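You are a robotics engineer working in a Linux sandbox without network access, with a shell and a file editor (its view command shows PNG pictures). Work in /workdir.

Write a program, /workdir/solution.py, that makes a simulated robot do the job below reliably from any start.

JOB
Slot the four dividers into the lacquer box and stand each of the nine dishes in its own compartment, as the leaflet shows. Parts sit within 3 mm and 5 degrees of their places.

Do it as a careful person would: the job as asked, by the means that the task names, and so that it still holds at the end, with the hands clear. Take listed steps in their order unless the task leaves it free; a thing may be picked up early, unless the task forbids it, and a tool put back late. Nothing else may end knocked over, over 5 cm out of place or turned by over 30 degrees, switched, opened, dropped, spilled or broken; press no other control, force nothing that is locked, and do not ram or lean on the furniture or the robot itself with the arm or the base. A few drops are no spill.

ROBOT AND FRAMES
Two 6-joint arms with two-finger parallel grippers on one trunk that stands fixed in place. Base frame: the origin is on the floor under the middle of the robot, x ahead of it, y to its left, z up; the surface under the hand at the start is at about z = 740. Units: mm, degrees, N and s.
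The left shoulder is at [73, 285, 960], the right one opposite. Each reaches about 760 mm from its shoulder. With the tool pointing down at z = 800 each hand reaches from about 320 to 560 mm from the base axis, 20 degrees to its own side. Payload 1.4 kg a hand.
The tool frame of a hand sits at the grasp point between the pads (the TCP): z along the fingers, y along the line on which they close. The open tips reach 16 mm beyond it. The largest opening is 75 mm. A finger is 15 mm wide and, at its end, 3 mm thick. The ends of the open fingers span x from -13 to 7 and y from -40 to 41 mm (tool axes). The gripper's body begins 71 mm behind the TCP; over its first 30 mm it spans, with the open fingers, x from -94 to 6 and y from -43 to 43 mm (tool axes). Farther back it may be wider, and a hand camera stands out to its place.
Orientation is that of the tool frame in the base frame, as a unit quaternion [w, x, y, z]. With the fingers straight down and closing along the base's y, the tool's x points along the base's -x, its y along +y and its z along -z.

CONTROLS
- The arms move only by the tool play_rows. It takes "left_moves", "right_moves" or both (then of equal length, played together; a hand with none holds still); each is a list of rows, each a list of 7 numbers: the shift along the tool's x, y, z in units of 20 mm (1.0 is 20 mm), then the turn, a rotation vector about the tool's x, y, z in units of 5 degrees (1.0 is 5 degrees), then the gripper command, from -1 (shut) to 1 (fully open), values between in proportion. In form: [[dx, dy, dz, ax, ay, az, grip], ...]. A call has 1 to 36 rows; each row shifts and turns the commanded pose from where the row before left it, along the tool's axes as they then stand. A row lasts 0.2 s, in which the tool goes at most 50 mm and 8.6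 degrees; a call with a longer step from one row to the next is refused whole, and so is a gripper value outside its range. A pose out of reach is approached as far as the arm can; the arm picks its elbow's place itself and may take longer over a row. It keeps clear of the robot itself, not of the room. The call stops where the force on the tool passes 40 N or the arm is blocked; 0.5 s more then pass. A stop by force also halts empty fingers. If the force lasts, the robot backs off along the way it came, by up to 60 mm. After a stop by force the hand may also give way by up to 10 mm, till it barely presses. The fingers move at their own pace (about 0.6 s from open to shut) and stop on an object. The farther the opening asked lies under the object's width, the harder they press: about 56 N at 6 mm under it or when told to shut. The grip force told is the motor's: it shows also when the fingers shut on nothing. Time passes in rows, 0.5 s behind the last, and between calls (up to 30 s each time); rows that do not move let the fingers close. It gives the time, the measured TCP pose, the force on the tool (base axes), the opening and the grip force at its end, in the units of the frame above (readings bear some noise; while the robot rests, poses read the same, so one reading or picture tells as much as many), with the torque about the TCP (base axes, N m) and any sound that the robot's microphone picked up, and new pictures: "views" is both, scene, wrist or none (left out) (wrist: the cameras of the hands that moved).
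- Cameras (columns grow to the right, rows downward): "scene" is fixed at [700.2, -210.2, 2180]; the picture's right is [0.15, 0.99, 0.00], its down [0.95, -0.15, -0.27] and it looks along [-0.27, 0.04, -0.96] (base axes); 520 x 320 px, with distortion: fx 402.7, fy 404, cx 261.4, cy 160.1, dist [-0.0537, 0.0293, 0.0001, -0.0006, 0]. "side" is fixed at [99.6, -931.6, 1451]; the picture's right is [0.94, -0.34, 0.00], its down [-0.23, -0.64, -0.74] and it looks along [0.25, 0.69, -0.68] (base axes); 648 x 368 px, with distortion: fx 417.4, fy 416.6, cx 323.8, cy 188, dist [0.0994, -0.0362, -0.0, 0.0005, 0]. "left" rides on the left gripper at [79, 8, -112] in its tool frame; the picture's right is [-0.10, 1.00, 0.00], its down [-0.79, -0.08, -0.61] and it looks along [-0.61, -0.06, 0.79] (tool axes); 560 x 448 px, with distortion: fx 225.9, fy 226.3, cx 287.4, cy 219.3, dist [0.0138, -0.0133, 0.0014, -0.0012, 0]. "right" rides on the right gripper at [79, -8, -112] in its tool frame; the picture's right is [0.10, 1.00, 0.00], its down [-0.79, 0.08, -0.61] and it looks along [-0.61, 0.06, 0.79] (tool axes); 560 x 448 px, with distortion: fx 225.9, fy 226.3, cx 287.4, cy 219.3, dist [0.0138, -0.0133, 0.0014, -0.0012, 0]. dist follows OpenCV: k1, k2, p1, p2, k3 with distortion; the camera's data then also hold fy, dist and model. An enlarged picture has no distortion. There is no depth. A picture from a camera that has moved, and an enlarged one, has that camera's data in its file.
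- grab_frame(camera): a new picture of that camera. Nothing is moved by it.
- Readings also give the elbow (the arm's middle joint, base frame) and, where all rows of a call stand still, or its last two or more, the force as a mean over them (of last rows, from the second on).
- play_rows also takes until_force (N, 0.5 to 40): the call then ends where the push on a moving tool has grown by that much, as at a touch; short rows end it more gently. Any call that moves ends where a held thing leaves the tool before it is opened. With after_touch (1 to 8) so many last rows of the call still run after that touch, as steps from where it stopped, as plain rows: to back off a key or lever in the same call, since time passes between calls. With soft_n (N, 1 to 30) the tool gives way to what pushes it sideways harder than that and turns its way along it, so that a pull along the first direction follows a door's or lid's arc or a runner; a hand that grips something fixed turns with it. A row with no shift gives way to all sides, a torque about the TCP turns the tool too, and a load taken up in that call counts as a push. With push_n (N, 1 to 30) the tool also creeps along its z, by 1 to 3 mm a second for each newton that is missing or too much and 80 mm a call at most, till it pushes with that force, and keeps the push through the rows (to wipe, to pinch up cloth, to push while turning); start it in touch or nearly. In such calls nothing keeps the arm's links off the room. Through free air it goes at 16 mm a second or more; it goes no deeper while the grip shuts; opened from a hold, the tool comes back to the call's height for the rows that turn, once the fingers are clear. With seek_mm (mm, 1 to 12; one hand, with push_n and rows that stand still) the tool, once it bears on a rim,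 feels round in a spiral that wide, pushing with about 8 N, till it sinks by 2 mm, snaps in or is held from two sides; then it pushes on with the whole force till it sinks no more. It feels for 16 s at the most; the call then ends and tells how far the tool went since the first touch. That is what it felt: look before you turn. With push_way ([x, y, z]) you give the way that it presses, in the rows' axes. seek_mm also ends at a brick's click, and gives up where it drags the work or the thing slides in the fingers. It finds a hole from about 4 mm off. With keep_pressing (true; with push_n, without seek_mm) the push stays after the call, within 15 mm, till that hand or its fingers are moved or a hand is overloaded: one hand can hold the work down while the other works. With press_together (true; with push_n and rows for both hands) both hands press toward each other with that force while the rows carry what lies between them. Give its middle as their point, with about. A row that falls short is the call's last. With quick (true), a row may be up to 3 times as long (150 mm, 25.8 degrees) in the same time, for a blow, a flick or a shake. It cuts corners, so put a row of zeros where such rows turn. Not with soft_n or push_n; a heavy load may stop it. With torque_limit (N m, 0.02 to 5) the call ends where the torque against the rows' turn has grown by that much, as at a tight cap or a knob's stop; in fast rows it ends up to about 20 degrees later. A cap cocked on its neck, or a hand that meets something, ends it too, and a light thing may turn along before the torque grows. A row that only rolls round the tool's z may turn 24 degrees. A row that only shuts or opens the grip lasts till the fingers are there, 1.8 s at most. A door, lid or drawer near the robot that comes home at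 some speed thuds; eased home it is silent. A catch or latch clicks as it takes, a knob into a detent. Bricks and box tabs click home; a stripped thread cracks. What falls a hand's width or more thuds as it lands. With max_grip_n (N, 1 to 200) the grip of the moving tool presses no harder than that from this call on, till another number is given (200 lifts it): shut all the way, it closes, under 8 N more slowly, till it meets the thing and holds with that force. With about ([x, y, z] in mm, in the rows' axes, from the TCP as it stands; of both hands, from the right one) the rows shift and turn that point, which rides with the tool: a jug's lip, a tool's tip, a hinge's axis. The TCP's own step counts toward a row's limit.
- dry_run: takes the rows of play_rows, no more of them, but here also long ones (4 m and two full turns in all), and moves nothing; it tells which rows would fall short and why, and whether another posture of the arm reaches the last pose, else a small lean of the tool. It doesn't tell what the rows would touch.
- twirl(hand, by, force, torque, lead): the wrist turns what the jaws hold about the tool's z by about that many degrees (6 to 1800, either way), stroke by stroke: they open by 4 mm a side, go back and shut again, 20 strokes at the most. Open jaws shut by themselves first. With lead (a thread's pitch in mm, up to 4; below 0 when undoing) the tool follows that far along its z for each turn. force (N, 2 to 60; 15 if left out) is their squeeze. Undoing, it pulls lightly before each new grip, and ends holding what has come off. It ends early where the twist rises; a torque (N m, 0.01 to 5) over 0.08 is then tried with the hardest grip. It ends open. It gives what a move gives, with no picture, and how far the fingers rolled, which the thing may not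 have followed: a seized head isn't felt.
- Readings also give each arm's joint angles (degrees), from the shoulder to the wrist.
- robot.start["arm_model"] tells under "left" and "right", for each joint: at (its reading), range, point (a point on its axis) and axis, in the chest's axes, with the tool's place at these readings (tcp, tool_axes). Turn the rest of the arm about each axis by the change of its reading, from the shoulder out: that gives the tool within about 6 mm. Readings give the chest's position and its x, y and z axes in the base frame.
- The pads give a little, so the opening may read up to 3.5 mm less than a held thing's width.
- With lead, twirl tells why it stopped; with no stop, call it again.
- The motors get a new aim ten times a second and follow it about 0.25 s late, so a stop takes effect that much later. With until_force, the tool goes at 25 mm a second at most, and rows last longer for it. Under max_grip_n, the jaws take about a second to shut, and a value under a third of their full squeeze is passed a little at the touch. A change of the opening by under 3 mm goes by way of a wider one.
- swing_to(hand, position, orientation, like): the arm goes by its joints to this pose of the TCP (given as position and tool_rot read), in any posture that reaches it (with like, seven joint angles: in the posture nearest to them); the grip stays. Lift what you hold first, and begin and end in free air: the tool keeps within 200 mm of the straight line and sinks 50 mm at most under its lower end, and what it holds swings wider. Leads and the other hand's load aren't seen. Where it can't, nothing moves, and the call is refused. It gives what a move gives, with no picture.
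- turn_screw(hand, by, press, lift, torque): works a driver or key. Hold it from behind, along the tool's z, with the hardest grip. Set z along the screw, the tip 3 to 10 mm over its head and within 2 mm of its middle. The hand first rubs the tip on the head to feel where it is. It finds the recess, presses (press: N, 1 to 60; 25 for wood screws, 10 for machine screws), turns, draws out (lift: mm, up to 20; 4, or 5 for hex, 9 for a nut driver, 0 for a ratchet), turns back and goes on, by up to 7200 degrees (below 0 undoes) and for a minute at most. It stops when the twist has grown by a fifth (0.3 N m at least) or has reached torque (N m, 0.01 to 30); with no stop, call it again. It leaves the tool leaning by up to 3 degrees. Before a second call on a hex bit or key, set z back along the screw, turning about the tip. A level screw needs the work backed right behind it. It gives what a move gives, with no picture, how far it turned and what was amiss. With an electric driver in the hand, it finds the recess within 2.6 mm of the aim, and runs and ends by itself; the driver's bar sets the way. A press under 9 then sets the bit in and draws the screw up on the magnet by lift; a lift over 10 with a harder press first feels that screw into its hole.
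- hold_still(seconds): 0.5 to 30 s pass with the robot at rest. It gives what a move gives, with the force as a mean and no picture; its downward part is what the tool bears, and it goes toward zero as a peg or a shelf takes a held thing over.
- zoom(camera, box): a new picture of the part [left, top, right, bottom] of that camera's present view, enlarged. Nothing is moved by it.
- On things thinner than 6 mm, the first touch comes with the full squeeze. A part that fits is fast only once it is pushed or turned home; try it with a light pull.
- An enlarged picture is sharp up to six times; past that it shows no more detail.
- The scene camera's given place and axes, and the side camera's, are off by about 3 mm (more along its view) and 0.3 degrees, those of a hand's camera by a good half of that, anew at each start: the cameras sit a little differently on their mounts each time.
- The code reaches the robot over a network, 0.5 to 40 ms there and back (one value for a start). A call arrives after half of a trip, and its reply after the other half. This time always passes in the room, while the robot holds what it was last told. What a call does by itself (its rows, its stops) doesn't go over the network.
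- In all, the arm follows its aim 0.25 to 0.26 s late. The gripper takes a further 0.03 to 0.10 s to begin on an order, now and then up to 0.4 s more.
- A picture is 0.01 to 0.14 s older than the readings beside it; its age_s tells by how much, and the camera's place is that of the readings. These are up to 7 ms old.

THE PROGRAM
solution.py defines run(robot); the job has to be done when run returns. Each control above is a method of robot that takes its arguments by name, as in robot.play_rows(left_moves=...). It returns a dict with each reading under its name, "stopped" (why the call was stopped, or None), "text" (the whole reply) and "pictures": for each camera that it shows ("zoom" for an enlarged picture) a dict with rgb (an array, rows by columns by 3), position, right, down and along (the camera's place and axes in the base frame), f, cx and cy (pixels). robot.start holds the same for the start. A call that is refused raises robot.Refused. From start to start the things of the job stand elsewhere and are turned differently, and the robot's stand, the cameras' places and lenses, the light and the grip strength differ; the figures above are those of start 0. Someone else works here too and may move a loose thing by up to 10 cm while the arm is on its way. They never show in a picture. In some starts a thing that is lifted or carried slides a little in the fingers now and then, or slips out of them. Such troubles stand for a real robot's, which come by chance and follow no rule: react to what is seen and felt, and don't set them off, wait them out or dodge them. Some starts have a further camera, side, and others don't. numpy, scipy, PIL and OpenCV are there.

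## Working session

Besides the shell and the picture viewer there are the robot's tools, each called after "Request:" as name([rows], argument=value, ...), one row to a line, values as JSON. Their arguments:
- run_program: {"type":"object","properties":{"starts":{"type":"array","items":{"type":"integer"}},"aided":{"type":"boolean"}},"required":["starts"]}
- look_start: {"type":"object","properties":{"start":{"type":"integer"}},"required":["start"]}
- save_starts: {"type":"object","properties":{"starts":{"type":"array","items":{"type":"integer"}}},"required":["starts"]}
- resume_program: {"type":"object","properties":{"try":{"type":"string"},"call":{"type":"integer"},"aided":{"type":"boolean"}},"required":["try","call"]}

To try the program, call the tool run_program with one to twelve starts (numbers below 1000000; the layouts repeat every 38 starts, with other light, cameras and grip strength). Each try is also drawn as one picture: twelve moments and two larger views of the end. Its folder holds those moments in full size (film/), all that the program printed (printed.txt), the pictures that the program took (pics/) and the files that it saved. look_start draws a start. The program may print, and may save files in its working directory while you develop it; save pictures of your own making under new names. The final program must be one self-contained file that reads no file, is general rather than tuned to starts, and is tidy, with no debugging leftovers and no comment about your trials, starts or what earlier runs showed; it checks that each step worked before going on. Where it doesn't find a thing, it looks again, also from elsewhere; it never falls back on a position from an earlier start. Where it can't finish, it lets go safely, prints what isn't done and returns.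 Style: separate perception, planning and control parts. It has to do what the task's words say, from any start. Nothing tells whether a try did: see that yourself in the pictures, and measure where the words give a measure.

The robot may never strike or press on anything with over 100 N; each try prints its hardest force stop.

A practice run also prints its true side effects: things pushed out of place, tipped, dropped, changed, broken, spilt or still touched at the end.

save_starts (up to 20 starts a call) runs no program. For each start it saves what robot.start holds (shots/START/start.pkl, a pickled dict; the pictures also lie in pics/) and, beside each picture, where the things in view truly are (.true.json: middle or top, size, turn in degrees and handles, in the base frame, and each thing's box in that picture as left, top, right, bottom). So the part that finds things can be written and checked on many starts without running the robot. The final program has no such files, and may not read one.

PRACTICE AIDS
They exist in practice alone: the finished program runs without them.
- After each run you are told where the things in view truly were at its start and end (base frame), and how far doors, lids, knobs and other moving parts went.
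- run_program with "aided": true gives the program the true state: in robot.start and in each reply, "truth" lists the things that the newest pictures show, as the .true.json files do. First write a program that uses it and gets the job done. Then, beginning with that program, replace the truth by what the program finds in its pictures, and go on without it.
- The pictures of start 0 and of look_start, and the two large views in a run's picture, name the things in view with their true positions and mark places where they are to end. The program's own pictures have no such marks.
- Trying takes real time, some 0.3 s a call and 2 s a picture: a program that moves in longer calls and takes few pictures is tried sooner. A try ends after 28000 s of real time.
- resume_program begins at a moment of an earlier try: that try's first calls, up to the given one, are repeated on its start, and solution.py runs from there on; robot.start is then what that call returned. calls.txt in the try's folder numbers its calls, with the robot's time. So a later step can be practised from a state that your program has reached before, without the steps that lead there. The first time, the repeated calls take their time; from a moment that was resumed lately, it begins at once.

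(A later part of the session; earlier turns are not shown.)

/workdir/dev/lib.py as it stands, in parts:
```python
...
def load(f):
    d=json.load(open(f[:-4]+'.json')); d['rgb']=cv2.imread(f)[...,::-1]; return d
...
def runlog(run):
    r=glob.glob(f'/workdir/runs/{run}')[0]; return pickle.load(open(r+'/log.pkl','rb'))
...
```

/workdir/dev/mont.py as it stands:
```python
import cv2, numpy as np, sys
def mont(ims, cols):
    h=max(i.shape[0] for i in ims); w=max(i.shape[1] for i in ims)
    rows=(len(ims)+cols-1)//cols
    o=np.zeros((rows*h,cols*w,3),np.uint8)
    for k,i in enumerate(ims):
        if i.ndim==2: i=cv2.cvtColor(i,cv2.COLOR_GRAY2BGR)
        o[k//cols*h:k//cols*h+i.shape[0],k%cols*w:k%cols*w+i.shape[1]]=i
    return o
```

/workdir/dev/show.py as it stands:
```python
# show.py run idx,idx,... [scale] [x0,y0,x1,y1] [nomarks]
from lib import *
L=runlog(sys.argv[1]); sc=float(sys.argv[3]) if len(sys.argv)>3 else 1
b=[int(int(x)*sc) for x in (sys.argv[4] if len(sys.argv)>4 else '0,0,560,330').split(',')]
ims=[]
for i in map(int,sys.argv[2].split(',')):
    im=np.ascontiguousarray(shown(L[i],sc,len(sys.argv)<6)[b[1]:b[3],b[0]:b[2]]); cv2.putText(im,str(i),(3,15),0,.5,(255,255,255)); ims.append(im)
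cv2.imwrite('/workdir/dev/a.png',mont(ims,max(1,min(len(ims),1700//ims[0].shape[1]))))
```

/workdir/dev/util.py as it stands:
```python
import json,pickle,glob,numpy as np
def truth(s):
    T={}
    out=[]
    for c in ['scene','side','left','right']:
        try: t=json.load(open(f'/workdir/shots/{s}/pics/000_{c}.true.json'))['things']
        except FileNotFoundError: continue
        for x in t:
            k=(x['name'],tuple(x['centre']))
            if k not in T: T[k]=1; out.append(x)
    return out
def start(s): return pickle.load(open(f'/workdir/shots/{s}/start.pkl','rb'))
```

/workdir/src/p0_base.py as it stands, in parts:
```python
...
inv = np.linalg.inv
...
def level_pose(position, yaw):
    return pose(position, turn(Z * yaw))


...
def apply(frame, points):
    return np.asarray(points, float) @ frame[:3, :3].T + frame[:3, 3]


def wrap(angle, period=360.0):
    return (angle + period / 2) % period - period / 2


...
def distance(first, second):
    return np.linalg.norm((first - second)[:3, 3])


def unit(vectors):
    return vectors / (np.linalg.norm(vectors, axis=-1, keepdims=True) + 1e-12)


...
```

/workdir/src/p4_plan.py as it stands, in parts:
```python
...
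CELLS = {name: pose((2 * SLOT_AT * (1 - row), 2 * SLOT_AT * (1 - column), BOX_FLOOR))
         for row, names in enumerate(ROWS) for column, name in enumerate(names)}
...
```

```bash
cd /workdir; echo "== 65"; grep -E "STOOD|PLAN" runs/023_start65/printed.txt | tail -42 | cut -c1-200 | paste - - ; awk '/FETCH_DISH lotus root c438/{f=1} f' runs/023_start65/printed.txt | head -42 | cut -c1-200
```

```text
== 65
 PLAN left lean 5 cost 1.3 firm 1 yaw 0 at [-69.   0.  17.] via None	 PLAN right lean 0 cost 8.3 firm 1 yaw -70 at [ 0.  0. 26.] via None
 STOOD black bean [ 1.09 -0.37 -0.06] 0.2 true [2. 0.]	 PLAN right lean 45 cost 13.6 firm 1 yaw 0 at [ 0.  0. 26.] via None
 PLAN right lean 45 cost 13.6 firm 1 yaw 0 at [ 0.  0. 26.] via None	 STOOD egg roll [ 4.07  2.26 -0.  ] 0.2 true [5. 2.]
 PLAN right lean 10 cost 6.6 firm 1 yaw 40 at [ 0.  0. 26.] via None	 STOOD egg roll [-2.79 -3.15  0.01] 0.1 true [-2. -3.]
 PLAN right lean 5 cost 6.7 firm 1 yaw 130 at [ 0.  0. 26.] via None	 STOOD egg roll [-3.56 -2.45  0.  ] 0.0 true [-3. -2.]
 PLAN right lean 5 cost 6.6 firm 1 yaw -40 at [ 0.  0. 26.] via None	 STOOD egg roll [-1.97 -1.14  0.01] 0.0 true [-1. -1.]
 PLAN right lean 10 cost 6.5 firm 1 yaw 40 at [ 0.  0. 26.] via None	 STOOD egg roll [-0.28  2.33  0.01] 0.1 true [0. 2.]
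 PLAN right lean 10 cost 6.4 firm 1 yaw 50 at [ 0.  0. 26.] via None	 STOOD egg roll [-1.49 -1.7   0.02] 0.0 true [-1. -2.]
 PLAN right lean 10 cost 6.5 firm 1 yaw 50 at [ 0.  0. 26.] via None	 STOOD egg roll [-0.37 -0.66  0.02] 0.0 true [ 0. -1.]
 PLAN right lean 10 cost 6.8 firm 1 yaw -29 at [ 0.  0. 26.] via None	 STOOD kelp roll [ 0.24 -1.18 -0.05] 0.2 true [ 0. -1.]
 PLAN right lean 10 cost 6.9 firm 1 yaw -9 at [ 0.  0. 26.] via None	 STOOD fish cake [ 0.84 -1.43 -0.03] 0.1 true [ 2. -1.]
 PLAN right lean 20 cost 7.1 firm 1 yaw 40 at [ 0.  0. 26.] via None	 STOOD prawn [-0.2  -0.19 -0.06] 0.1 true [0. 0.]
 PLAN right lean 10 cost 6.6 firm 1 yaw 19 at [ 0.  0. 26.] via None	 STOOD chestnut [-0.75 -0.64 -0.07] 0.2 true [0. 0.]
 PLAN right lean 10 cost 6.7 firm 1 yaw 0 at [ 0.  0. 26.] via None	 STOOD lotus root [-1.52 -2.25 -0.05] 0.2 true [-1. -2.]
 PLAN left lean 5 cost 6.6 firm 1 yaw -50 at [ 0.  0. 26.] via None	 STOOD lotus root [-1.22  1.83 -0.03] 0.2 true [0. 2.]
 PLAN right lean 10 cost 6.5 firm 1 yaw 50 at [ 0.  0. 26.] via None	 STOOD lotus root [-2.07 -1.42 -0.04] 0.2 true [-1. -1.]
 PLAN left lean 10 cost 6.5 firm 1 yaw -40 at [ 0.  0. 26.] via None	 STOOD lotus root [-1.01  1.75 -0.05] 0.1 true [0. 2.]
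 PLAN right lean 10 cost 6.5 firm 1 yaw 50 at [ 0.  0. 26.] via None	 STOOD lotus root [-1.96 -1.33 -0.06] 0.1 true [-1. -1.]
 PLAN left lean 10 cost 6.4 firm 1 yaw -40 at [ 0.  0. 26.] via None	 STOOD lotus root [-1.82  2.04 -0.05] 0.2 true [-1.  2.]
 PLAN right lean 5 cost 6.6 firm 1 yaw 40 at [ 0.  0. 26.] via None	 STOOD lotus root [-1.82 -2.29 -0.04] 0.1 true [-1. -2.]
 PLAN left lean 5 cost 6.6 firm 1 yaw -40 at [ 0.  0. 26.] via None	 STOOD lotus root [-1.56  2.41 -0.03] 0.2 true [-1.  3.]
FETCH_DISH lotus root c438
 PLAN left lean 5 cost 6.6 firm 1 yaw -50 at [ 0.  0. 26.] via None
   #146 c444 dish 0.99/123 [-0.66  0.14  0.29 -0.19 -0.04  0.  ]
      step [ 0.24  2.13  1.8  -3.92 -0.08 -0.5 ] miss [ 2.16 -1.36  0.04 -0.23 -0.1  -0.38] F [-0. -0. -0.]
      step [-0.11  3.76  2.21 -5.97  0.49  0.39] miss [ 1.74 -0.78 -0.65  0.22 -0.13 -0.06] F [ 0. -2. -0.]
   #147 c447 dish 0.94/107 [ 0.65 -1.15 -1.47 -0.07  0.14  0.  ]
   grip 0 -> 49.9
      step [ 0.07 -5.92 -3.59  9.33 -0.18 -0.11] miss [-0.7  -0.31  0.4  -0.03 -0.1   0.12] F [ 2. -1. -1.]
DELIVER_DISH lotus root c449
   #148 c451 dish 1.00/91 [ 0.1  -0.    0.81  0.01 -0.8  -0.  ]
   #148 c451 box 1.00/156 [ 0.43  0.58 -0.92  0.01  0.59 -0.09]
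      step [ 0.19  2.42  0.04 -1.16  0.08 -0.19] miss [-0.84 -0.94 -0.77  0.16  0.05 -0.05] F [-1.  1. -2.]
      step [-0.13  3.37  1.68 -5.11  0.09  0.09] miss [ 0.24 -1.55  0.52  0.24 -0.02 -0.09] F [ 2. -2. -1.]
   #149 c454 dish 0.97/59 [ 0.81  0.   -1.71  0.    0.31 -0.  ]
   #149 c454 box 0.99/143 [ 0.07 -1.64 -0.48 -0.05 -0.1   0.29]
      step [-0.07  0.22 -0.03  0.16 -0.08  0.11] miss [-0.44 -0.67  1.82  0.1   0.75  0.23] F [ 1. -0. -1.]
      step [-0.03  0.27 -0.01 -0.49  0.01 -0.73] miss [ 1.   -0.29  0.11  0.15  0.52 -0.52] F [-1.  1. -1.]
      step [-0.01  0.02 -0.1   0.29 -0.03 -0.07] miss [ 0.29 -0.36  0.47  0.14  0.73 -0.61] F [-1.  1. -1.]
   #150 c458 dish 0.97/59 [ 0.64  0.   -1.35  0.    0.21 -0.  ]
   #150 c458 box 0.94/141 [ 0.41 -0.72  0.14  0.06  0.18  0.04]
   grip 61.0 -> 61.1
      step [-0.07 -5.57 -4.19  9.8   0.08 -0.09] miss [-0.32 -0.17  0.16 -0.07  0.04  0.16] F [-1.  2.  0.]
   #151 c461 box 0.98/197 [-0.32  0.84  0.28  0.04 -0.25 -0.01]
   #151 c461 dish 0.94/125 [-2.16  0.36 -0.03 -0.19  0.05  0.  ]
 STOOD lotus root [-1.22  1.83 -0.03] 0.2 true [0. 2.]
FETCH_DISH lotus root c461
 PLAN right lean 10 cost 6.5 firm 1 yaw 50 at [ 0.  0. 26.] via None
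   #152 c467 dish 1.00/119 [ 2.63  2.23  0.79 -0.14 -0.4   0.  ]
      step [-0.08  2.7   0.   -2.29  0.34  0.06] miss [ 0.9  -0.74  0.06  0.07  0.42 -0.13] F [-0. -0. -1.]
      step [ 0.19  3.07  2.75 -5.72 -0.02 -0.1 ] miss [-1.58  0.25  0.1   0.05  0.53 -0.04] F [ 1.  2. -0.]
   #153 c470 dish 0.94/106 [ 0.87  0.66 -0.61 -0.71  0.55 -0.  ]
   grip 0 -> 50.2
      step [-0.11 -5.25 -4.1   9.01  0.    0.1 ] miss [ 0.18 -0.99  0.3  -0.07  0.15  0.08] F [ 1. -0.  0.]
DELIVER_DISH lotus root c472
   #154 c474 dish 0.98/84 [ 0.37  0.16 -0.63  0.07 -0.48  0.  ]
   #154 c474 box 0.90/237 [-1.62  2.62 -1.82 -0.02 -0.25  0.04]
      step [ 0.59  1.69  0.03 -0.97  0.   -0.61] miss [ 0.59  0.75  0.65 -0.18  0.01  0.1 ] F [-1. -1. -1.]
      step [-0.25  3.03  2.49 -5.43  0.11 -0.  ] miss [ 0.02 -0.77 -0.04 -0.09  0.13 -0.13] F [-0.  1. -1.]
   #155 c477 dish 1.00/52 [-0.11 -0.   -0.    0.    0.18 -0.  ]
   #155 c477 box 0.88/221 [-0.24 -0.2  -0.3  -0.05  0.04  0.14]
      step [-0.04  1.07 -0.01 -0.5  -0.03 -0.47] miss [-1.55 -0.95 -2.65 -0.28  0.8  -0.51] F [ 1.  0. -1.]
      step [ 0.05 -0.21 -0.01  0.1  -0.07 -0.4 ] miss [-1.23 -0.47 -1.29 -0.25  0.66 -0.87] F [-1. -0. -1.]
```

```bash
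cd /workdir/dev; cat t17.py; cat > t32.py <<'E'
from lib import *
rows=[]
for r in sorted(glob.glob('/workdir/runs/'+sys.argv[1]+'_*')):
    L=runlog(r.split('/')[-1]); out=[]
    for a,b in zip(L,L[1:]):
        if not(a['wrist'] and b['wrist'] and a['held'] is not None and b['held'] is None): continue
        def last(e,n): 
            f=[f for f in e['fits'] if f['name']==n]; return max(f,key=lambda f:f['share'])['pose'] if f else None
        da,ba,db,bb=last(a,'dish_outline'),last(a,'box_outline'),last(b,'dish_outline'),last(b,'box_outline')
        if any(x is None for x in(da,ba,db,bb)): continue
        pa=inv(ba)@da; pb=inv(bb)@db; name=min(CELLS,key=lambda n:distance(CELLS[n],pb)); c=CELLS[name][:3,3]
        t=inv(ba)@a['tool']; ya=t[:3,1]*[1,1,0]; ya=unit(ya); R=np.column_stack([np.cross(ya,Z),ya,Z])
        lean=np.degrees(np.arctan2(t[:3,2]@R[:,0],-t[2,2]))
        def tr(e):
            T={t['name']:t for t in e['truth']}
            if name+' dish' not in T: return np.full(3,np.nan),np.nan
            B=T['lacquer box']; return (apply(inv(level_pose(B['centre'],wrap(B['yaw'],90))),T[name+' dish']['centre'])-c-[0,0,5])@R,T[name+' dish'].get('tilt',0)
        row=[int(r.split('start')[1]),b['call']-a['call'],lean,*((pa[:3,3]-c)@R),*((apply(pa,26*Z)-c)@R)[:2],*np.degrees(pa[:3,2]@R)[:2],*((pb[:3,3]-c)@R)[:2],*tr(a)[0],tr(a)[1],*tr(b)[0][:2]]
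        rows.append(row); out.append(row)
        if len(sys.argv)>2 and sys.argv[2] in r: print(name[:5],a['side'][0],'dc %d lean %3.0f | foot %5.1f %5.1f %5.1f | grip %5.1f %5.1f | tilt %5.1f %5.1f | land %5.1f %5.1f | true held %5.1f %5.1f %5.1f t%2.0f land %5.1f %5.1f'%tuple(row[1:]))
    o=np.array(out)
    if len(o): print(r[-7:],len(o),'land',o[:,10:12].mean(0),o[:,10:12].std(0),'true',np.nanmean(o[:,16:18],0),'true move',np.nanmean((o[:,16:18]-o[:,12:14])[o[:,1]==3],0),'est err held',np.nanmean((o[:,[6,7,5]]-o[:,12:15]),0))
o=np.array(rows); np.save('rows.npy',o)
print(len(o),'land',o[:,10:12].mean(0),o[:,10:12].std(0),'>2',np.mean(np.hypot(*o[:,10:12].T)>2),'unconfirmed',np.mean(o[:,1]>3))
k=o[:,1]==3
print('foot',o[k,3:6].mean(0),o[k,3:6].std(0),'land-foot',(o[k,10:12]-o[k,3:5]).mean(0),(o[k,10:12]-o[k,3:5]).std(0),'land-grip',(o[k,10:12]-o[k,6:8]).mean(0),(o[k,10:12]-o[k,6:8]).std(0))
E
python3 t32.py 023 start65
```

```text
from lib import *
def held(d):
    up=unit(d[:3,2]*[1,0,1]); c=apply(d,Z*26)*[1,0,1]
    return pose(c-26*up,np.column_stack([np.cross(Y,up),Y,up]))
for run in sys.argv[1:]:
    L=runlog(run); seq=[]
    for i,e in enumerate(L):
        F={f['name']:f for f in e['fits']}
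        if not e['wrist'] or 'dish_outline' not in F or 'box_outline' not in F: seq=[]; continue
        if e['held'] is not None: seq.append((i,e,F)); continue
        if len(seq)<2: continue
        (i0,e0,F0),(i1,e1,F1)=seq[0],seq[-1]; seq=[]
        free=inv(e0['tool'])@F0['dish_outline']['pose']
        g=e0['tool']@held(e0['held']); f=fit_shape(unpack(e0),dish_outline,g,(4,.2,4,.2,4,.01),g@pose(Z*26)); h=inv(e0['tool'])@f.pose
        g=e1['tool']@h; f1=fit_shape(unpack(e1),partial(dish_outline,sunk=True),g,(1,.01,1,.01,.3,.01),g@pose(Z*26))
        land=inv(F['box_outline']['pose'])@F['dish_outline']['pose']
        a=inv(land)@inv(F1['box_outline']['pose'])@g; b=inv(land)@inv(F1['box_outline']['pose'])@f1.pose
        if e['call']-e1['call']==3: print(i0,i1,e0['side'][0],'lean %3d'%np.degrees(np.arcsin(h[0,2])),'sh %.2f %.2f'%(f.share,f1.share),'slide',twist(np.eye(4),inv(held(e0['held']))@h)[[0,2,4]],'pred-land',a[:3,3],turn_of(a)[:2],'low',b[:3,3])
start39 12 land [-1.15 -0.04] [1.33 1.42] true [-1.29  0.25] true move [0.32 0.38] est err held [ 1.72  0.1  -1.83]
start42 11 land [-1.42 -0.18] [1.36 0.38] true [-0.38 -0.18] true move [-0.5  -0.05] est err held [ 0.09  0.26 -1.94]
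start43 14 land [-1.12 -0.76] [1.01 0.71] true [-1.3  -0.57] true move [-0.13 -0.29] est err held [ 1.15 -0.06 -0.98]
start44 2 land [-0.68 -1.54] [1.06 2.09] true [-0.08 -1.64] true move [ 0.89 -2.05] est err held [ 0.92 -0.11 -1.58]
start46 12 land [-0.8  -0.43] [0.75 1.01] true [-0.36 -0.02] true move [ 0.03 -0.24] est err held [ 0.8  -0.32 -1.2 ]
start47 12 land [-0.86 -0.4 ] [1.01 1.52] true [-0.64 -0.6 ] true move [-0.29 -0.19] est err held [ 0.55  0.43 -0.83]
start53 6 land [-0.94 -1.08] [0.48 0.74] true [-0.29 -0.7 ] true move [ 0.17 -0.58] est err held [ 0.31  0.28 -0.85]
start56 10 land [-0.44 -0.55] [1.25 0.8 ] true [-0.59 -0.52] true move [ 0.35 -0.26] est err held [ 1.36  0.31 -1.35]
start60 11 land [ 0.57 -0.44] [1.36 0.56] true [ 1.03 -0.84] true move [ 1.43 -0.52] est err held [ 0.7   0.25 -0.92]
black r dc 3 lean  -1 | foot  -0.6  -0.1   5.0 | grip  -0.7  -0.2 | tilt  -0.2  -0.3 | land  -1.1  -0.4 | true held  -1.5  -1.3   5.0 t 0 land  -1.5  -1.3
egg r r dc 3 lean  49 | foot   0.2  -0.8   2.3 | grip   0.7  -0.8 | tilt   1.0  -0.1 | land   4.6  -0.9 | true held  -0.6  -0.8   4.0 t 4 land   5.1  -1.7
egg r r dc 3 lean   9 | foot  -0.8   0.0   3.0 | grip  -0.5  -0.1 | tilt   0.6  -0.3 | land  -4.2  -0.7 | true held  -0.6  -0.8   5.0 t 1 land  -3.4  -1.1
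egg r r dc 3 lean   5 | foot   0.2  -0.2   2.1 | grip   0.2  -0.2 | tilt   0.1  -0.1 | land  -4.3   0.3 | true held   0.8  -0.6   3.0 t 0 land  -3.6   0.3
egg r r dc 3 lean   4 | foot  -1.0   0.1   2.4 | grip  -0.9   0.1 | tilt   0.2   0.0 | land  -2.3   0.3 | true held  -0.6  -0.8   3.0 t 0 land  -1.4  -0.2
egg r r dc 3 lean  10 | foot   0.6   0.5   1.8 | grip   0.8   0.3 | tilt   0.5  -0.3 | land   1.2   2.0 | true held   0.0   0.0   4.0 t 0 land   1.3   1.6
egg r r dc 3 lean  10 | foot   0.4  -0.0   3.1 | grip   0.4  -0.1 | tilt   0.1  -0.1 | land  -2.2  -0.4 | true held   0.8  -0.6   3.0 t 1 land  -2.0  -0.9
egg r r dc 3 lean  10 | foot  -0.4  -0.1   2.6 | grip  -0.2  -0.2 | tilt   0.3  -0.3 | land  -0.7  -0.3 | true held   0.1  -1.4   3.0 t 1 land  -0.6  -0.8
kelp  r dc 3 lean   9 | foot  -0.5   0.2   1.4 | grip  -0.4  -0.0 | tilt   0.1  -0.4 | land  -0.7  -1.0 | true held  -0.7  -0.7   2.0 t 1 land  -0.7  -0.7
fish  r dc 3 lean   9 | foot   0.8  -0.8   2.8 | grip   0.9  -0.8 | tilt   0.3   0.0 | land  -0.5  -1.6 | true held   0.5  -2.2   5.0 t 1 land   0.5  -2.2
prawn r dc 3 lean  19 | foot  -1.0   0.0   2.0 | grip  -0.8  -0.0 | tilt   0.5  -0.1 | land  -0.3  -0.0 | true held   0.0   0.0   2.0 t 1 land   0.0   0.0
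chest r dc 3 lean   8 | foot   0.2   0.4   2.3 | grip   0.5   0.4 | tilt   0.6  -0.0 | land  -1.0   0.2 | true held   0.0   0.0   3.0 t 1 land   0.0   0.0
lotus r dc 3 lean   9 | foot  -0.1   0.1   2.4 | grip   0.2   0.2 | tilt   0.5   0.2 | land  -2.6  -0.8 | true held  -0.6  -0.8   5.0 t 1 land  -2.0  -0.9
lotus l dc 3 lean   4 | foot   0.7   0.4   3.7 | grip   0.9   0.3 | tilt   0.4  -0.2 | land  -2.2   0.2 | true held  -0.1   1.4   7.0 t 1 land  -1.5   1.3
lotus r dc 3 lean   9 | foot  -0.6   0.3   3.7 | grip  -0.4   0.3 | tilt   0.4   0.0 | land  -2.5   0.2 | true held  -1.4  -0.1   7.0 t 0 land  -1.4  -0.1
lotus l dc 3 lean   9 | foot   0.4  -0.1   2.6 | grip   0.7  -0.2 | tilt   0.8  -0.2 | land  -2.0   0.4 | true held  -0.8   0.6   5.0 t 2 land  -1.5   1.3
lotus r dc 3 lean   9 | foot  -0.3   0.2   3.1 | grip  -0.2   0.2 | tilt   0.2  -0.0 | land  -2.4   0.2 | true held  -1.4  -0.1   6.0 t 0 land  -1.4  -0.1
lotus l dc 3 lean   9 | foot  -0.8  -0.2   2.7 | grip  -0.5  -0.2 | tilt   0.7  -0.0 | land  -2.7  -0.0 | true held  -1.5   1.3   4.0 t 2 land  -2.2   0.6
lotus r dc 3 lean   4 | foot   0.5  -0.2   1.1 | grip   0.6  -0.2 | tilt   0.1   0.0 | land  -2.9  -0.1 | true held  -0.8  -0.6   4.0 t 1 land  -2.2  -0.5
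lotus l dc 3 lean   3 | foot  -0.4   0.5   4.0 | grip  -0.2   0.4 | tilt   0.4  -0.3 | land  -2.8   0.4 | true held  -1.5   1.3   7.0 t 1 land  -2.9   1.2
start65 20 land [-1.58 -0.1 ] [1.92 0.71] true [-1.09 -0.21] true move [-0.58  0.1 ] est err held [ 0.55  0.26 -1.65]
start72 4 land [-1.02 -0.21] [1.17 0.47] true [-1.42 -0.71] true move [1.8  0.37] est err held [ 3.37  0.95 -2.47]
start73 10 land [-0.83 -0.76] [1.51 0.92] true [-0.55 -1.01] true move [-0.16 -0.77] est err held [ 0.6   0.21 -0.95]
124 land [-0.92 -0.43] [1.44 1.01] >2 0.3225806451612903 unconfirmed 0.0
foot [-0.01 -0.02  2.64] [0.53 0.42 1.04] land-foot [-0.91 -0.41] [1.39 0.92] land-grip [-1.09 -0.39] [1.37 0.93]
```

```bash
cd /workdir/dev; python3 t32.py 023 start | grep " dc " > /tmp/rows.txt; python3 - <<'E'
import numpy as np
o=np.load('rows.npy'); names=[l[:5] for l in open('/tmp/rows.txt')]; side=np.array([l[6] for l in open('/tmp/rows.txt')]); names=np.array(names)
np.set_printoptions(precision=2,suppress=True)
mv=o[:,10:12]-o[:,3:5]; tm=o[:,16:18]-o[:,12:14]
for n in sorted(set(names)): k=names==n; print(n,k.sum(),mv[k].mean(0),mv[k].std(0),'true',tm[k].mean(0),tm[k].std(0),'held err',(o[k][:,[6,7,5]]-o[k,12:15]).mean(0),'land err',(o[k,10:12]-o[k,16:18]).mean(0),(o[k,10:12]-o[k,16:18]).std(0))
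for h in range(0,9): k=o[:,14]==h; print('h',h,k.sum(),k.any() and (mv[k].mean(0),mv[k].std(0),tm[k].mean(0),tm[k].std(0)))
for a,b in ((-30,0),(0,7),(7,12),(12,22),(22,35),(35,60)): k=(o[:,2]>=a)&(o[:,2]<b); print('lean',a,b,k.sum(),mv[k].mean(0),mv[k].std(0),'true',tm[k].mean(0),tm[k].std(0),'held err',(o[k][:,[6,7,5]]-o[k,12:15]).mean(0),'tilt',o[k,15].mean())
for s in 'lr': k=side==s; print(s,k.sum(),mv[k].mean(0),mv[k].std(0),'true',tm[k].mean(0),tm[k].std(0))
k=np.hypot(*tm.T)>2.2
print(''.join(np.array(open('/tmp/rows.txt').readlines())[k]))
E
```

```text
black 20 [-0.25 -0.72] [1.46 1.03] true [ 0.15 -0.69] [1.82 1.11] held err [ 0.57  0.07 -0.73] land err [-0.16  0.04] [0.61 0.69]
carro 7 [-1.06 -0.  ] [0.27 0.63] true [-0.   -0.03] [0.65 0.38] held err [ 0.73  0.05 -1.31] land err [-0.43  0.21] [0.72 0.46]
chest 10 [-0.82 -0.34] [0.99 0.34] true [-0.15 -0.16] [0.42 0.42] held err [ 0.61  0.32 -0.46] land err [-0.17  0.11] [0.46 0.41]
egg r 23 [-0.69 -0.16] [1.87 1.6 ] true [0.37 0.11] [2.46 1.76] held err [ 0.92  0.35 -1.26] land err [-0.27  0.1 ] [0.4  0.48]
fish  13 [-1.76 -0.73] [1.11 0.38] true [ 0.06 -0.17] [0.82 0.39] held err [ 1.8   0.53 -2.61] land err [-0.22 -0.01] [0.67 0.45]
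kelp  14 [-0.15 -0.62] [1.14 0.46] true [ 0.56 -0.2 ] [1.5  0.43] held err [ 0.81  0.39 -0.93] land err [-0.05  0.  ] [0.37 0.44]
lotus 19 [-1.94 -0.29] [0.98 0.46] true [-0.4  -0.29] [0.61 0.53] held err [ 1.23 -0.31 -2.47] land err [-0.51 -0.31] [0.59 0.59]
prawn 11 [-0.74 -0.34] [0.67 0.61] true [-0.19 -0.03] [0.43 0.38] held err [ 0.47  0.17 -0.59] land err [-0.29 -0.07] [0.44 0.29]
salmo 7 [-0.84 -0.33] [0.42 0.19] true [ 0.08 -0.23] [0.75 0.31] held err [ 0.39  0.24 -1.12] land err [-0.63  0.19] [0.78 0.39]
h 0 2 (array([ 0.32, -0.55]), array([0.43, 0.06]), array([ 0.32, -0.38]), array([0.32, 0.38]))
h 1 4 (array([-1.  ,  0.08]), array([0.31, 0.31]), array([-0.7 ,  0.01]), array([0.5 , 0.51]))
h 2 17 (array([-0.47, -0.84]), array([0.69, 0.95]), array([-0.22, -0.59]), array([0.9 , 1.13]))
h 3 20 (array([-0.67, -0.29]), array([1.5 , 0.69]), array([-0.38, -0.22]), array([1.58, 0.67]))
h 4 26 (array([-0.87, -0.03]), array([1.43, 1.27]), array([0.05, 0.23]), array([1.36, 1.33]))
h 5 18 (array([-0.72, -0.4 ]), array([1.88, 0.49]), array([ 0.44, -0.13]), array([2.08, 0.55]))
h 6 9 (array([-1.13, -0.69]), array([1.19, 0.98]), array([ 0.88, -0.83]), array([1.5 , 1.03]))
h 7 5 (array([-2.27, -0.16]), array([0.4 , 0.48]), array([-0.56, -0.05]), array([0.69, 0.06]))
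h 8 1 (array([-1.05, -2.42]), array([0., 0.]), array([ 1.68, -2.68]), array([0., 0.]))
lean -30 0 7 [-1.6 -0.7] [1.31 0.65] true [ 0.18 -0.29] [0.87 0.36] held err [ 0.93  0.49 -3.5 ] tilt 1.7142857142857142
lean 0 7 17 [-1.8  -0.08] [1.01 0.66] true [-0.68 -0.05] [1.12 0.52] held err [ 1.03 -0.16 -1.8 ] tilt 0.8823529411764706
lean 7 12 62 [-1.18 -0.26] [0.82 0.9 ] true [-0.38 -0.  ] [0.84 0.99] held err [ 0.71  0.2  -1.06] tilt 0.8225806451612904
lean 12 22 16 [-0.31 -0.84] [0.77 1.03] true [-0.12 -0.62] [0.83 1.13] held err [ 0.01  0.14 -0.1 ] tilt 0.5
lean 22 35 8 [-1.4  -0.98] [1.43 1.1 ] true [ 0.86 -0.91] [0.79 1.29] held err [ 2.3   0.29 -2.13] tilt 1.75
lean 35 60 14 [ 1.34 -0.54] [1.77 0.71] true [ 2.72 -0.39] [2.11 0.72] held err [ 1.66  0.39 -1.84] tilt 3.142857142857143
l 15 [-0.96 -0.06] [1.61 0.36] true [ 0.03 -0.37] [1.74 0.67]
r 109 [-0.9  -0.46] [1.36 0.96] true [ 0.08 -0.18] [1.45 1.01]
egg r r dc 3 lean  -0 | foot  -0.9  -0.3   4.6 | grip  -1.0  -0.2 | tilt  -0.1   0.2 | land  -2.5  -0.8 | true held  -4.5  -0.1  10.0 t 5 land  -2.3  -0.6
egg r r dc 3 lean   9 | foot  -1.0   0.6   3.2 | grip  -0.9   0.4 | tilt   0.3  -0.5 | land  -2.8   4.5 | true held  -1.2   0.1   4.0 t 0 land  -2.3   5.0
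fish  r dc 3 lean  27 | foot   0.7   0.4   3.1 | grip   0.6   0.6 | tilt  -0.2   0.3 | land  -4.0  -0.6 | true held  -6.7   0.5  10.0 t 4 land  -4.5  -0.1
black r dc 3 lean   7 | foot  -0.6  -0.1   2.7 | grip  -0.2  -0.3 | tilt   0.9  -0.3 | land  -2.7   0.1 | true held   0.6  -1.5   3.0 t 1 land  -1.6  -1.0
black r dc 3 lean  25 | foot  -0.5  -0.5   3.5 | grip  -0.1  -0.5 | tilt   0.9  -0.1 | land  -1.7  -3.6 | true held  -2.5  -0.9   6.0 t 1 land  -1.5  -4.4
black r dc 3 lean  34 | foot   0.6   0.0   4.3 | grip   1.1  -0.1 | tilt   1.1  -0.2 | land  -0.4  -2.4 | true held  -1.4  -0.1   8.0 t 3 land   0.3  -2.8
egg r r dc 3 lean  16 | foot  -0.3   0.8   1.6 | grip  -0.1   0.7 | tilt   0.4  -0.1 | land   0.6  -2.9 | true held  -0.8   0.6   2.0 t 0 land   1.0  -3.5
egg r r dc 3 lean   9 | foot   0.2  -0.3   3.4 | grip   0.2  -0.3 | tilt   0.1  -0.1 | land  -2.5   3.5 | true held  -0.6  -0.8   4.0 t 1 land  -2.4   3.3
egg r r dc 3 lean  45 | foot   0.2   0.1   3.3 | grip   0.2   0.1 | tilt  -0.0  -0.0 | land   2.8  -0.6 | true held  -2.6  -0.1   5.0 t 4 land   2.4  -0.4
black l dc 3 lean  38 | foot  -0.3   0.7   2.9 | grip   0.7   0.9 | tilt   2.4   0.5 | land   3.3   0.7 | true held  -1.3   1.5   5.0 t 3 land   3.6   0.4
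black l dc 3 lean  38 | foot   0.5  -0.5   2.8 | grip   1.6  -0.4 | tilt   2.4   0.3 | land   1.3  -0.0 | true held  -2.1   0.8   6.0 t 3 land   1.4  -0.1
egg r r dc 3 lean  43 | foot  -0.6   0.4   1.4 | grip   0.1   0.4 | tilt   1.4   0.1 | land   1.0  -1.0 | true held  -2.8  -0.2   3.0 t 3 land   1.5  -1.3
kelp  r dc 3 lean  38 | foot   0.3  -0.3   1.9 | grip   1.2  -0.5 | tilt   2.0  -0.5 | land   1.5  -1.1 | true held  -1.3  -1.5   6.0 t 7 land   2.3  -1.9
egg r r dc 3 lean  49 | foot   0.2  -0.8   2.3 | grip   0.7  -0.8 | tilt   1.0  -0.1 | land   4.6  -0.9 | true held  -0.6  -0.8   4.0 t 4 land   5.1  -1.7
egg r r dc 3 lean   9 | foot  -0.8   0.0   3.0 | grip  -0.5  -0.1 | tilt   0.6  -0.3 | land  -4.2  -0.7 | true held  -0.6  -0.8   5.0 t 1 land  -3.4  -1.1
egg r r dc 3 lean   5 | foot   0.2  -0.2   2.1 | grip   0.2  -0.2 | tilt   0.1  -0.1 | land  -4.3   0.3 | true held   0.8  -0.6   3.0 t 0 land  -3.6   0.3
egg r r dc 3 lean  10 | foot   0.4  -0.0   3.1 | grip   0.4  -0.1 | tilt   0.1  -0.1 | land  -2.2  -0.4 | true held   0.8  -0.6   3.0 t 1 land  -2.0  -0.9
black r dc 3 lean  43 | foot  -0.7  -0.3   3.1 | grip  -0.4  -0.3 | tilt   0.7  -0.0 | land   0.5  -0.5 | true held  -2.6  -1.8   5.0 t 3 land   0.3  -1.6
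egg r r dc 3 lean  38 | foot  -0.3   0.1   4.0 | grip   0.9   0.1 | tilt   2.4  -0.1 | land  -1.4   0.6 | true held  -5.1  -1.0   8.0 t 4 land  -2.2   0.1
black r dc 3 lean  13 | foot  -0.3  -0.2   2.3 | grip  -0.2  -0.1 | tilt   0.3   0.2 | land  -2.2  -2.8 | true held  -0.5  -1.1   2.0 t 1 land  -2.4  -3.5
kelp  r dc 3 lean  38 | foot   0.5  -0.3   2.8 | grip   0.5  -0.4 | tilt  -0.1  -0.2 | land   3.4  -1.9 | true held  -1.0  -0.9   5.0 t 3 land   3.4  -1.9
```

```bash
cd /workdir/dev; awk '/FETCH_DISH fish/{f=1} f' ../runs/023_start39/printed.txt | head -28 | cut -c1-200; awk '/FETCH_DISH egg/{f=1} f' ../runs/023_start39/printed.txt | head -24 | cut -c1-200
```

```text
FETCH_DISH fish cake c267
 PLAN right lean 25 cost 8.6 firm 1 yaw -29 at [ 0.  0. 26.] via None
   #88 c269 dish 0.77/143 [ 1.99 -6.43 -4.47 -0.33 -0.49  0.  ]
      step [-0.86  2.26  0.1  -1.98  0.72  0.73] miss [0.42 0.32 0.85 0.28 0.61 0.07] F [1. 1. 0.]
      step [-0.03  1.93  4.3  -6.31  0.12  0.5 ] miss [-1.54 -0.12 -3.7   0.18  0.54  0.53] F [-3.  2. -1.]
      step [ 0.05 -0.58  0.01 -0.   -0.01 -0.01] miss [ 0.32  0.46  1.69  0.21 -0.02  0.57] F [-2.  1.  1.]
   #89 c273 dish 0.86/152 [-1.43  0.21  1.91 -0.42  0.92 -0.  ]
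   grip 0 -> 49.9
      step [ 0.23 -3.96 -3.67  7.72 -0.48 -0.39] miss [ 0.88  0.86  1.41 -0.02  0.05 -0.22] F [-5.  2. -2.]
DELIVER_DISH fish cake c275
   #90 c277 dish 0.74/108 [ 4.18  0.1  -4.71  0.03  1.69 -0.  ]
   #90 c277 box 0.95/236 [-1.34  0.67 -0.54 -0.15 -0.48  0.03]
      step [ 0.06 -0.8   4.28 -5.92  0.08 -0.23] miss [ 0.61 -0.98  1.79  0.04 -0.14 -0.34] F [-1. -2.  0.]
      step [ 0.11  3.43  2.58 -5.72 -0.    0.02] miss [-2.24 -0.41 -0.98 -0.    0.15 -0.21] F [-0. -1. -1.]
      step [ 0.   -0.01 -0.01 -0.31 -0.11 -0.01] miss [-0.67 -0.6  -0.47 -0.06 -0.18 -0.26] F [ 0.  0. -2.]
   #91 c281 dish 0.73/49 [-0.19 -0.    0.1  -0.    0.05  0.  ]
   #91 c281 box 0.84/242 [-0.14 -1.34 -0.22  0.19 -0.04  0.2 ]
   #91 c281 box 0.84/243 [-1.34 -2.22  0.4   0.57  0.14  0.19]
      step [ 0.01  0.53  0.03 -0.79  0.1   0.81] miss [ 0.56  0.64  0.79 -0.24 -0.31  0.78] F [-0.  1. -0.]
   #92 c283 dish 0.71/49 [-0.13 -0.    0.05 -0.    0.03  0.  ]
   #92 c283 box 0.82/243 [-0.02  0.16 -0.28 -0.07 -0.12  0.09]
   #92 c283 box 0.82/243 [-1.23 -0.72  0.35  0.31  0.06  0.08]
   grip 61.0 -> 60.8
      step [ 0.01 -6.01 -3.9   9.98  0.02  0.08] miss [-0.15  0.   -1.16 -0.02  0.08 -0.09] F [ 0.  1. -1.]
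   #93 c286 box 0.90/267 [ 0.09  0.    0.88  0.04  0.32 -0.15]
   #93 c286 dish 0.90/105 [-4.05 -0.47  0.07 -0.28 -0.17 -0.  ]
 STOOD fish cake [-2.55 -3.08  0.07] 0.3 true [-3.33 -3.05]
FETCH_DISH fish cake c286
FETCH_DISH egg roll c200
 PLAN right lean 0 cost 7.3 firm 1 yaw 59 at [ 0.  0. 26.] via None
   #65 c202 dish 0.84/140 [-1.95  1.75 -2.72 -1.67 -1.19 -0.  ]
      step [ 0.29  4.09  3.19 -6.8   0.01 -0.1 ] miss [-1.83  0.57 -0.73  0.16  0.17 -0.01] F [ 0. -1. -0.]
      step [ 0.04  6.98  2.27 -9.12 -0.01 -0.19] miss [-1.55  0.65 -0.65  0.22  0.29 -0.17] F [-0. -1. -0.]
   #66 c205 dish 0.92/147 [ 0.64  1.3  -0.81 -1.56 -0.35  0.  ]
   grip 0 -> 51.0
      step [  0.06 -10.9   -4.51  14.6    0.02  -0.16] miss [-0.47 -1.17 -0.14  0.12 -0.45  0.24] F [-0.  0. -0.]
DELIVER_DISH egg roll c207
   #67 c210 dish 0.69/106 [ 2.87 -0.41 -3.74 -0.18  1.89  0.  ]
   #67 c210 box 0.80/400 [ 0.2  -0.08 -0.16 -0.02 -0.08 -0.07]
   #67 c210 box 0.80/400 [-2.97 -2.46  1.54  1.01  0.4  -0.1 ]
      step [ 0.62  1.51 -0.01 -1.02  0.02 -0.32] miss [ 0.45  0.13 -1.31 -0.81  0.15  0.23] F [ 2.  0. -2.]
      step [-0.03  1.41  4.22 -6.19  0.38 -0.3 ] miss [-0.81 -0.29 -1.84 -0.18  0.4  -0.1 ] F [-0.  0. -1.]
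   #68 c213 dish 0.61/76 [ 0.31 -0.   -0.52 -0.   -0.28 -0.  ]
   #68 c213 box 0.94/389 [-0.73 -0.05 -0.1  -0.03  0.2   0.11]
   grip 61.0 -> 61.1
      step [-0.01 -3.51 -5.13  8.68 -0.02 -0.  ] miss [-0.24  0.33  1.11  0.04 -0.01  0.02] F [-2. -1. -1.]
   #69 c216 box 0.84/486 [ 0.21  0.05  0.21  0.03 -0.14 -0.07]
   #69 c216 box 0.83/486 [-1.33 -1.15  1.04  0.53  0.07 -0.09]
   #69 c216 dish 0.98/126 [-2.74 -0.75  0.08 -0.09 -0.36 -0.  ]
 STOOD egg roll [-2.26  1.36  0.08] 0.4 true [-2.01  1.34]
FETCH_DISH egg roll c216
 PLAN right lean 10 cost 6.4 firm 1 yaw 40 at [ 0.  0. 26.] via None
```

```bash
cd /workdir/dev; python3 show.py 023_start39 89,90,92,66,67,68 4 220,150,360,290
```

```text
(no output)
```

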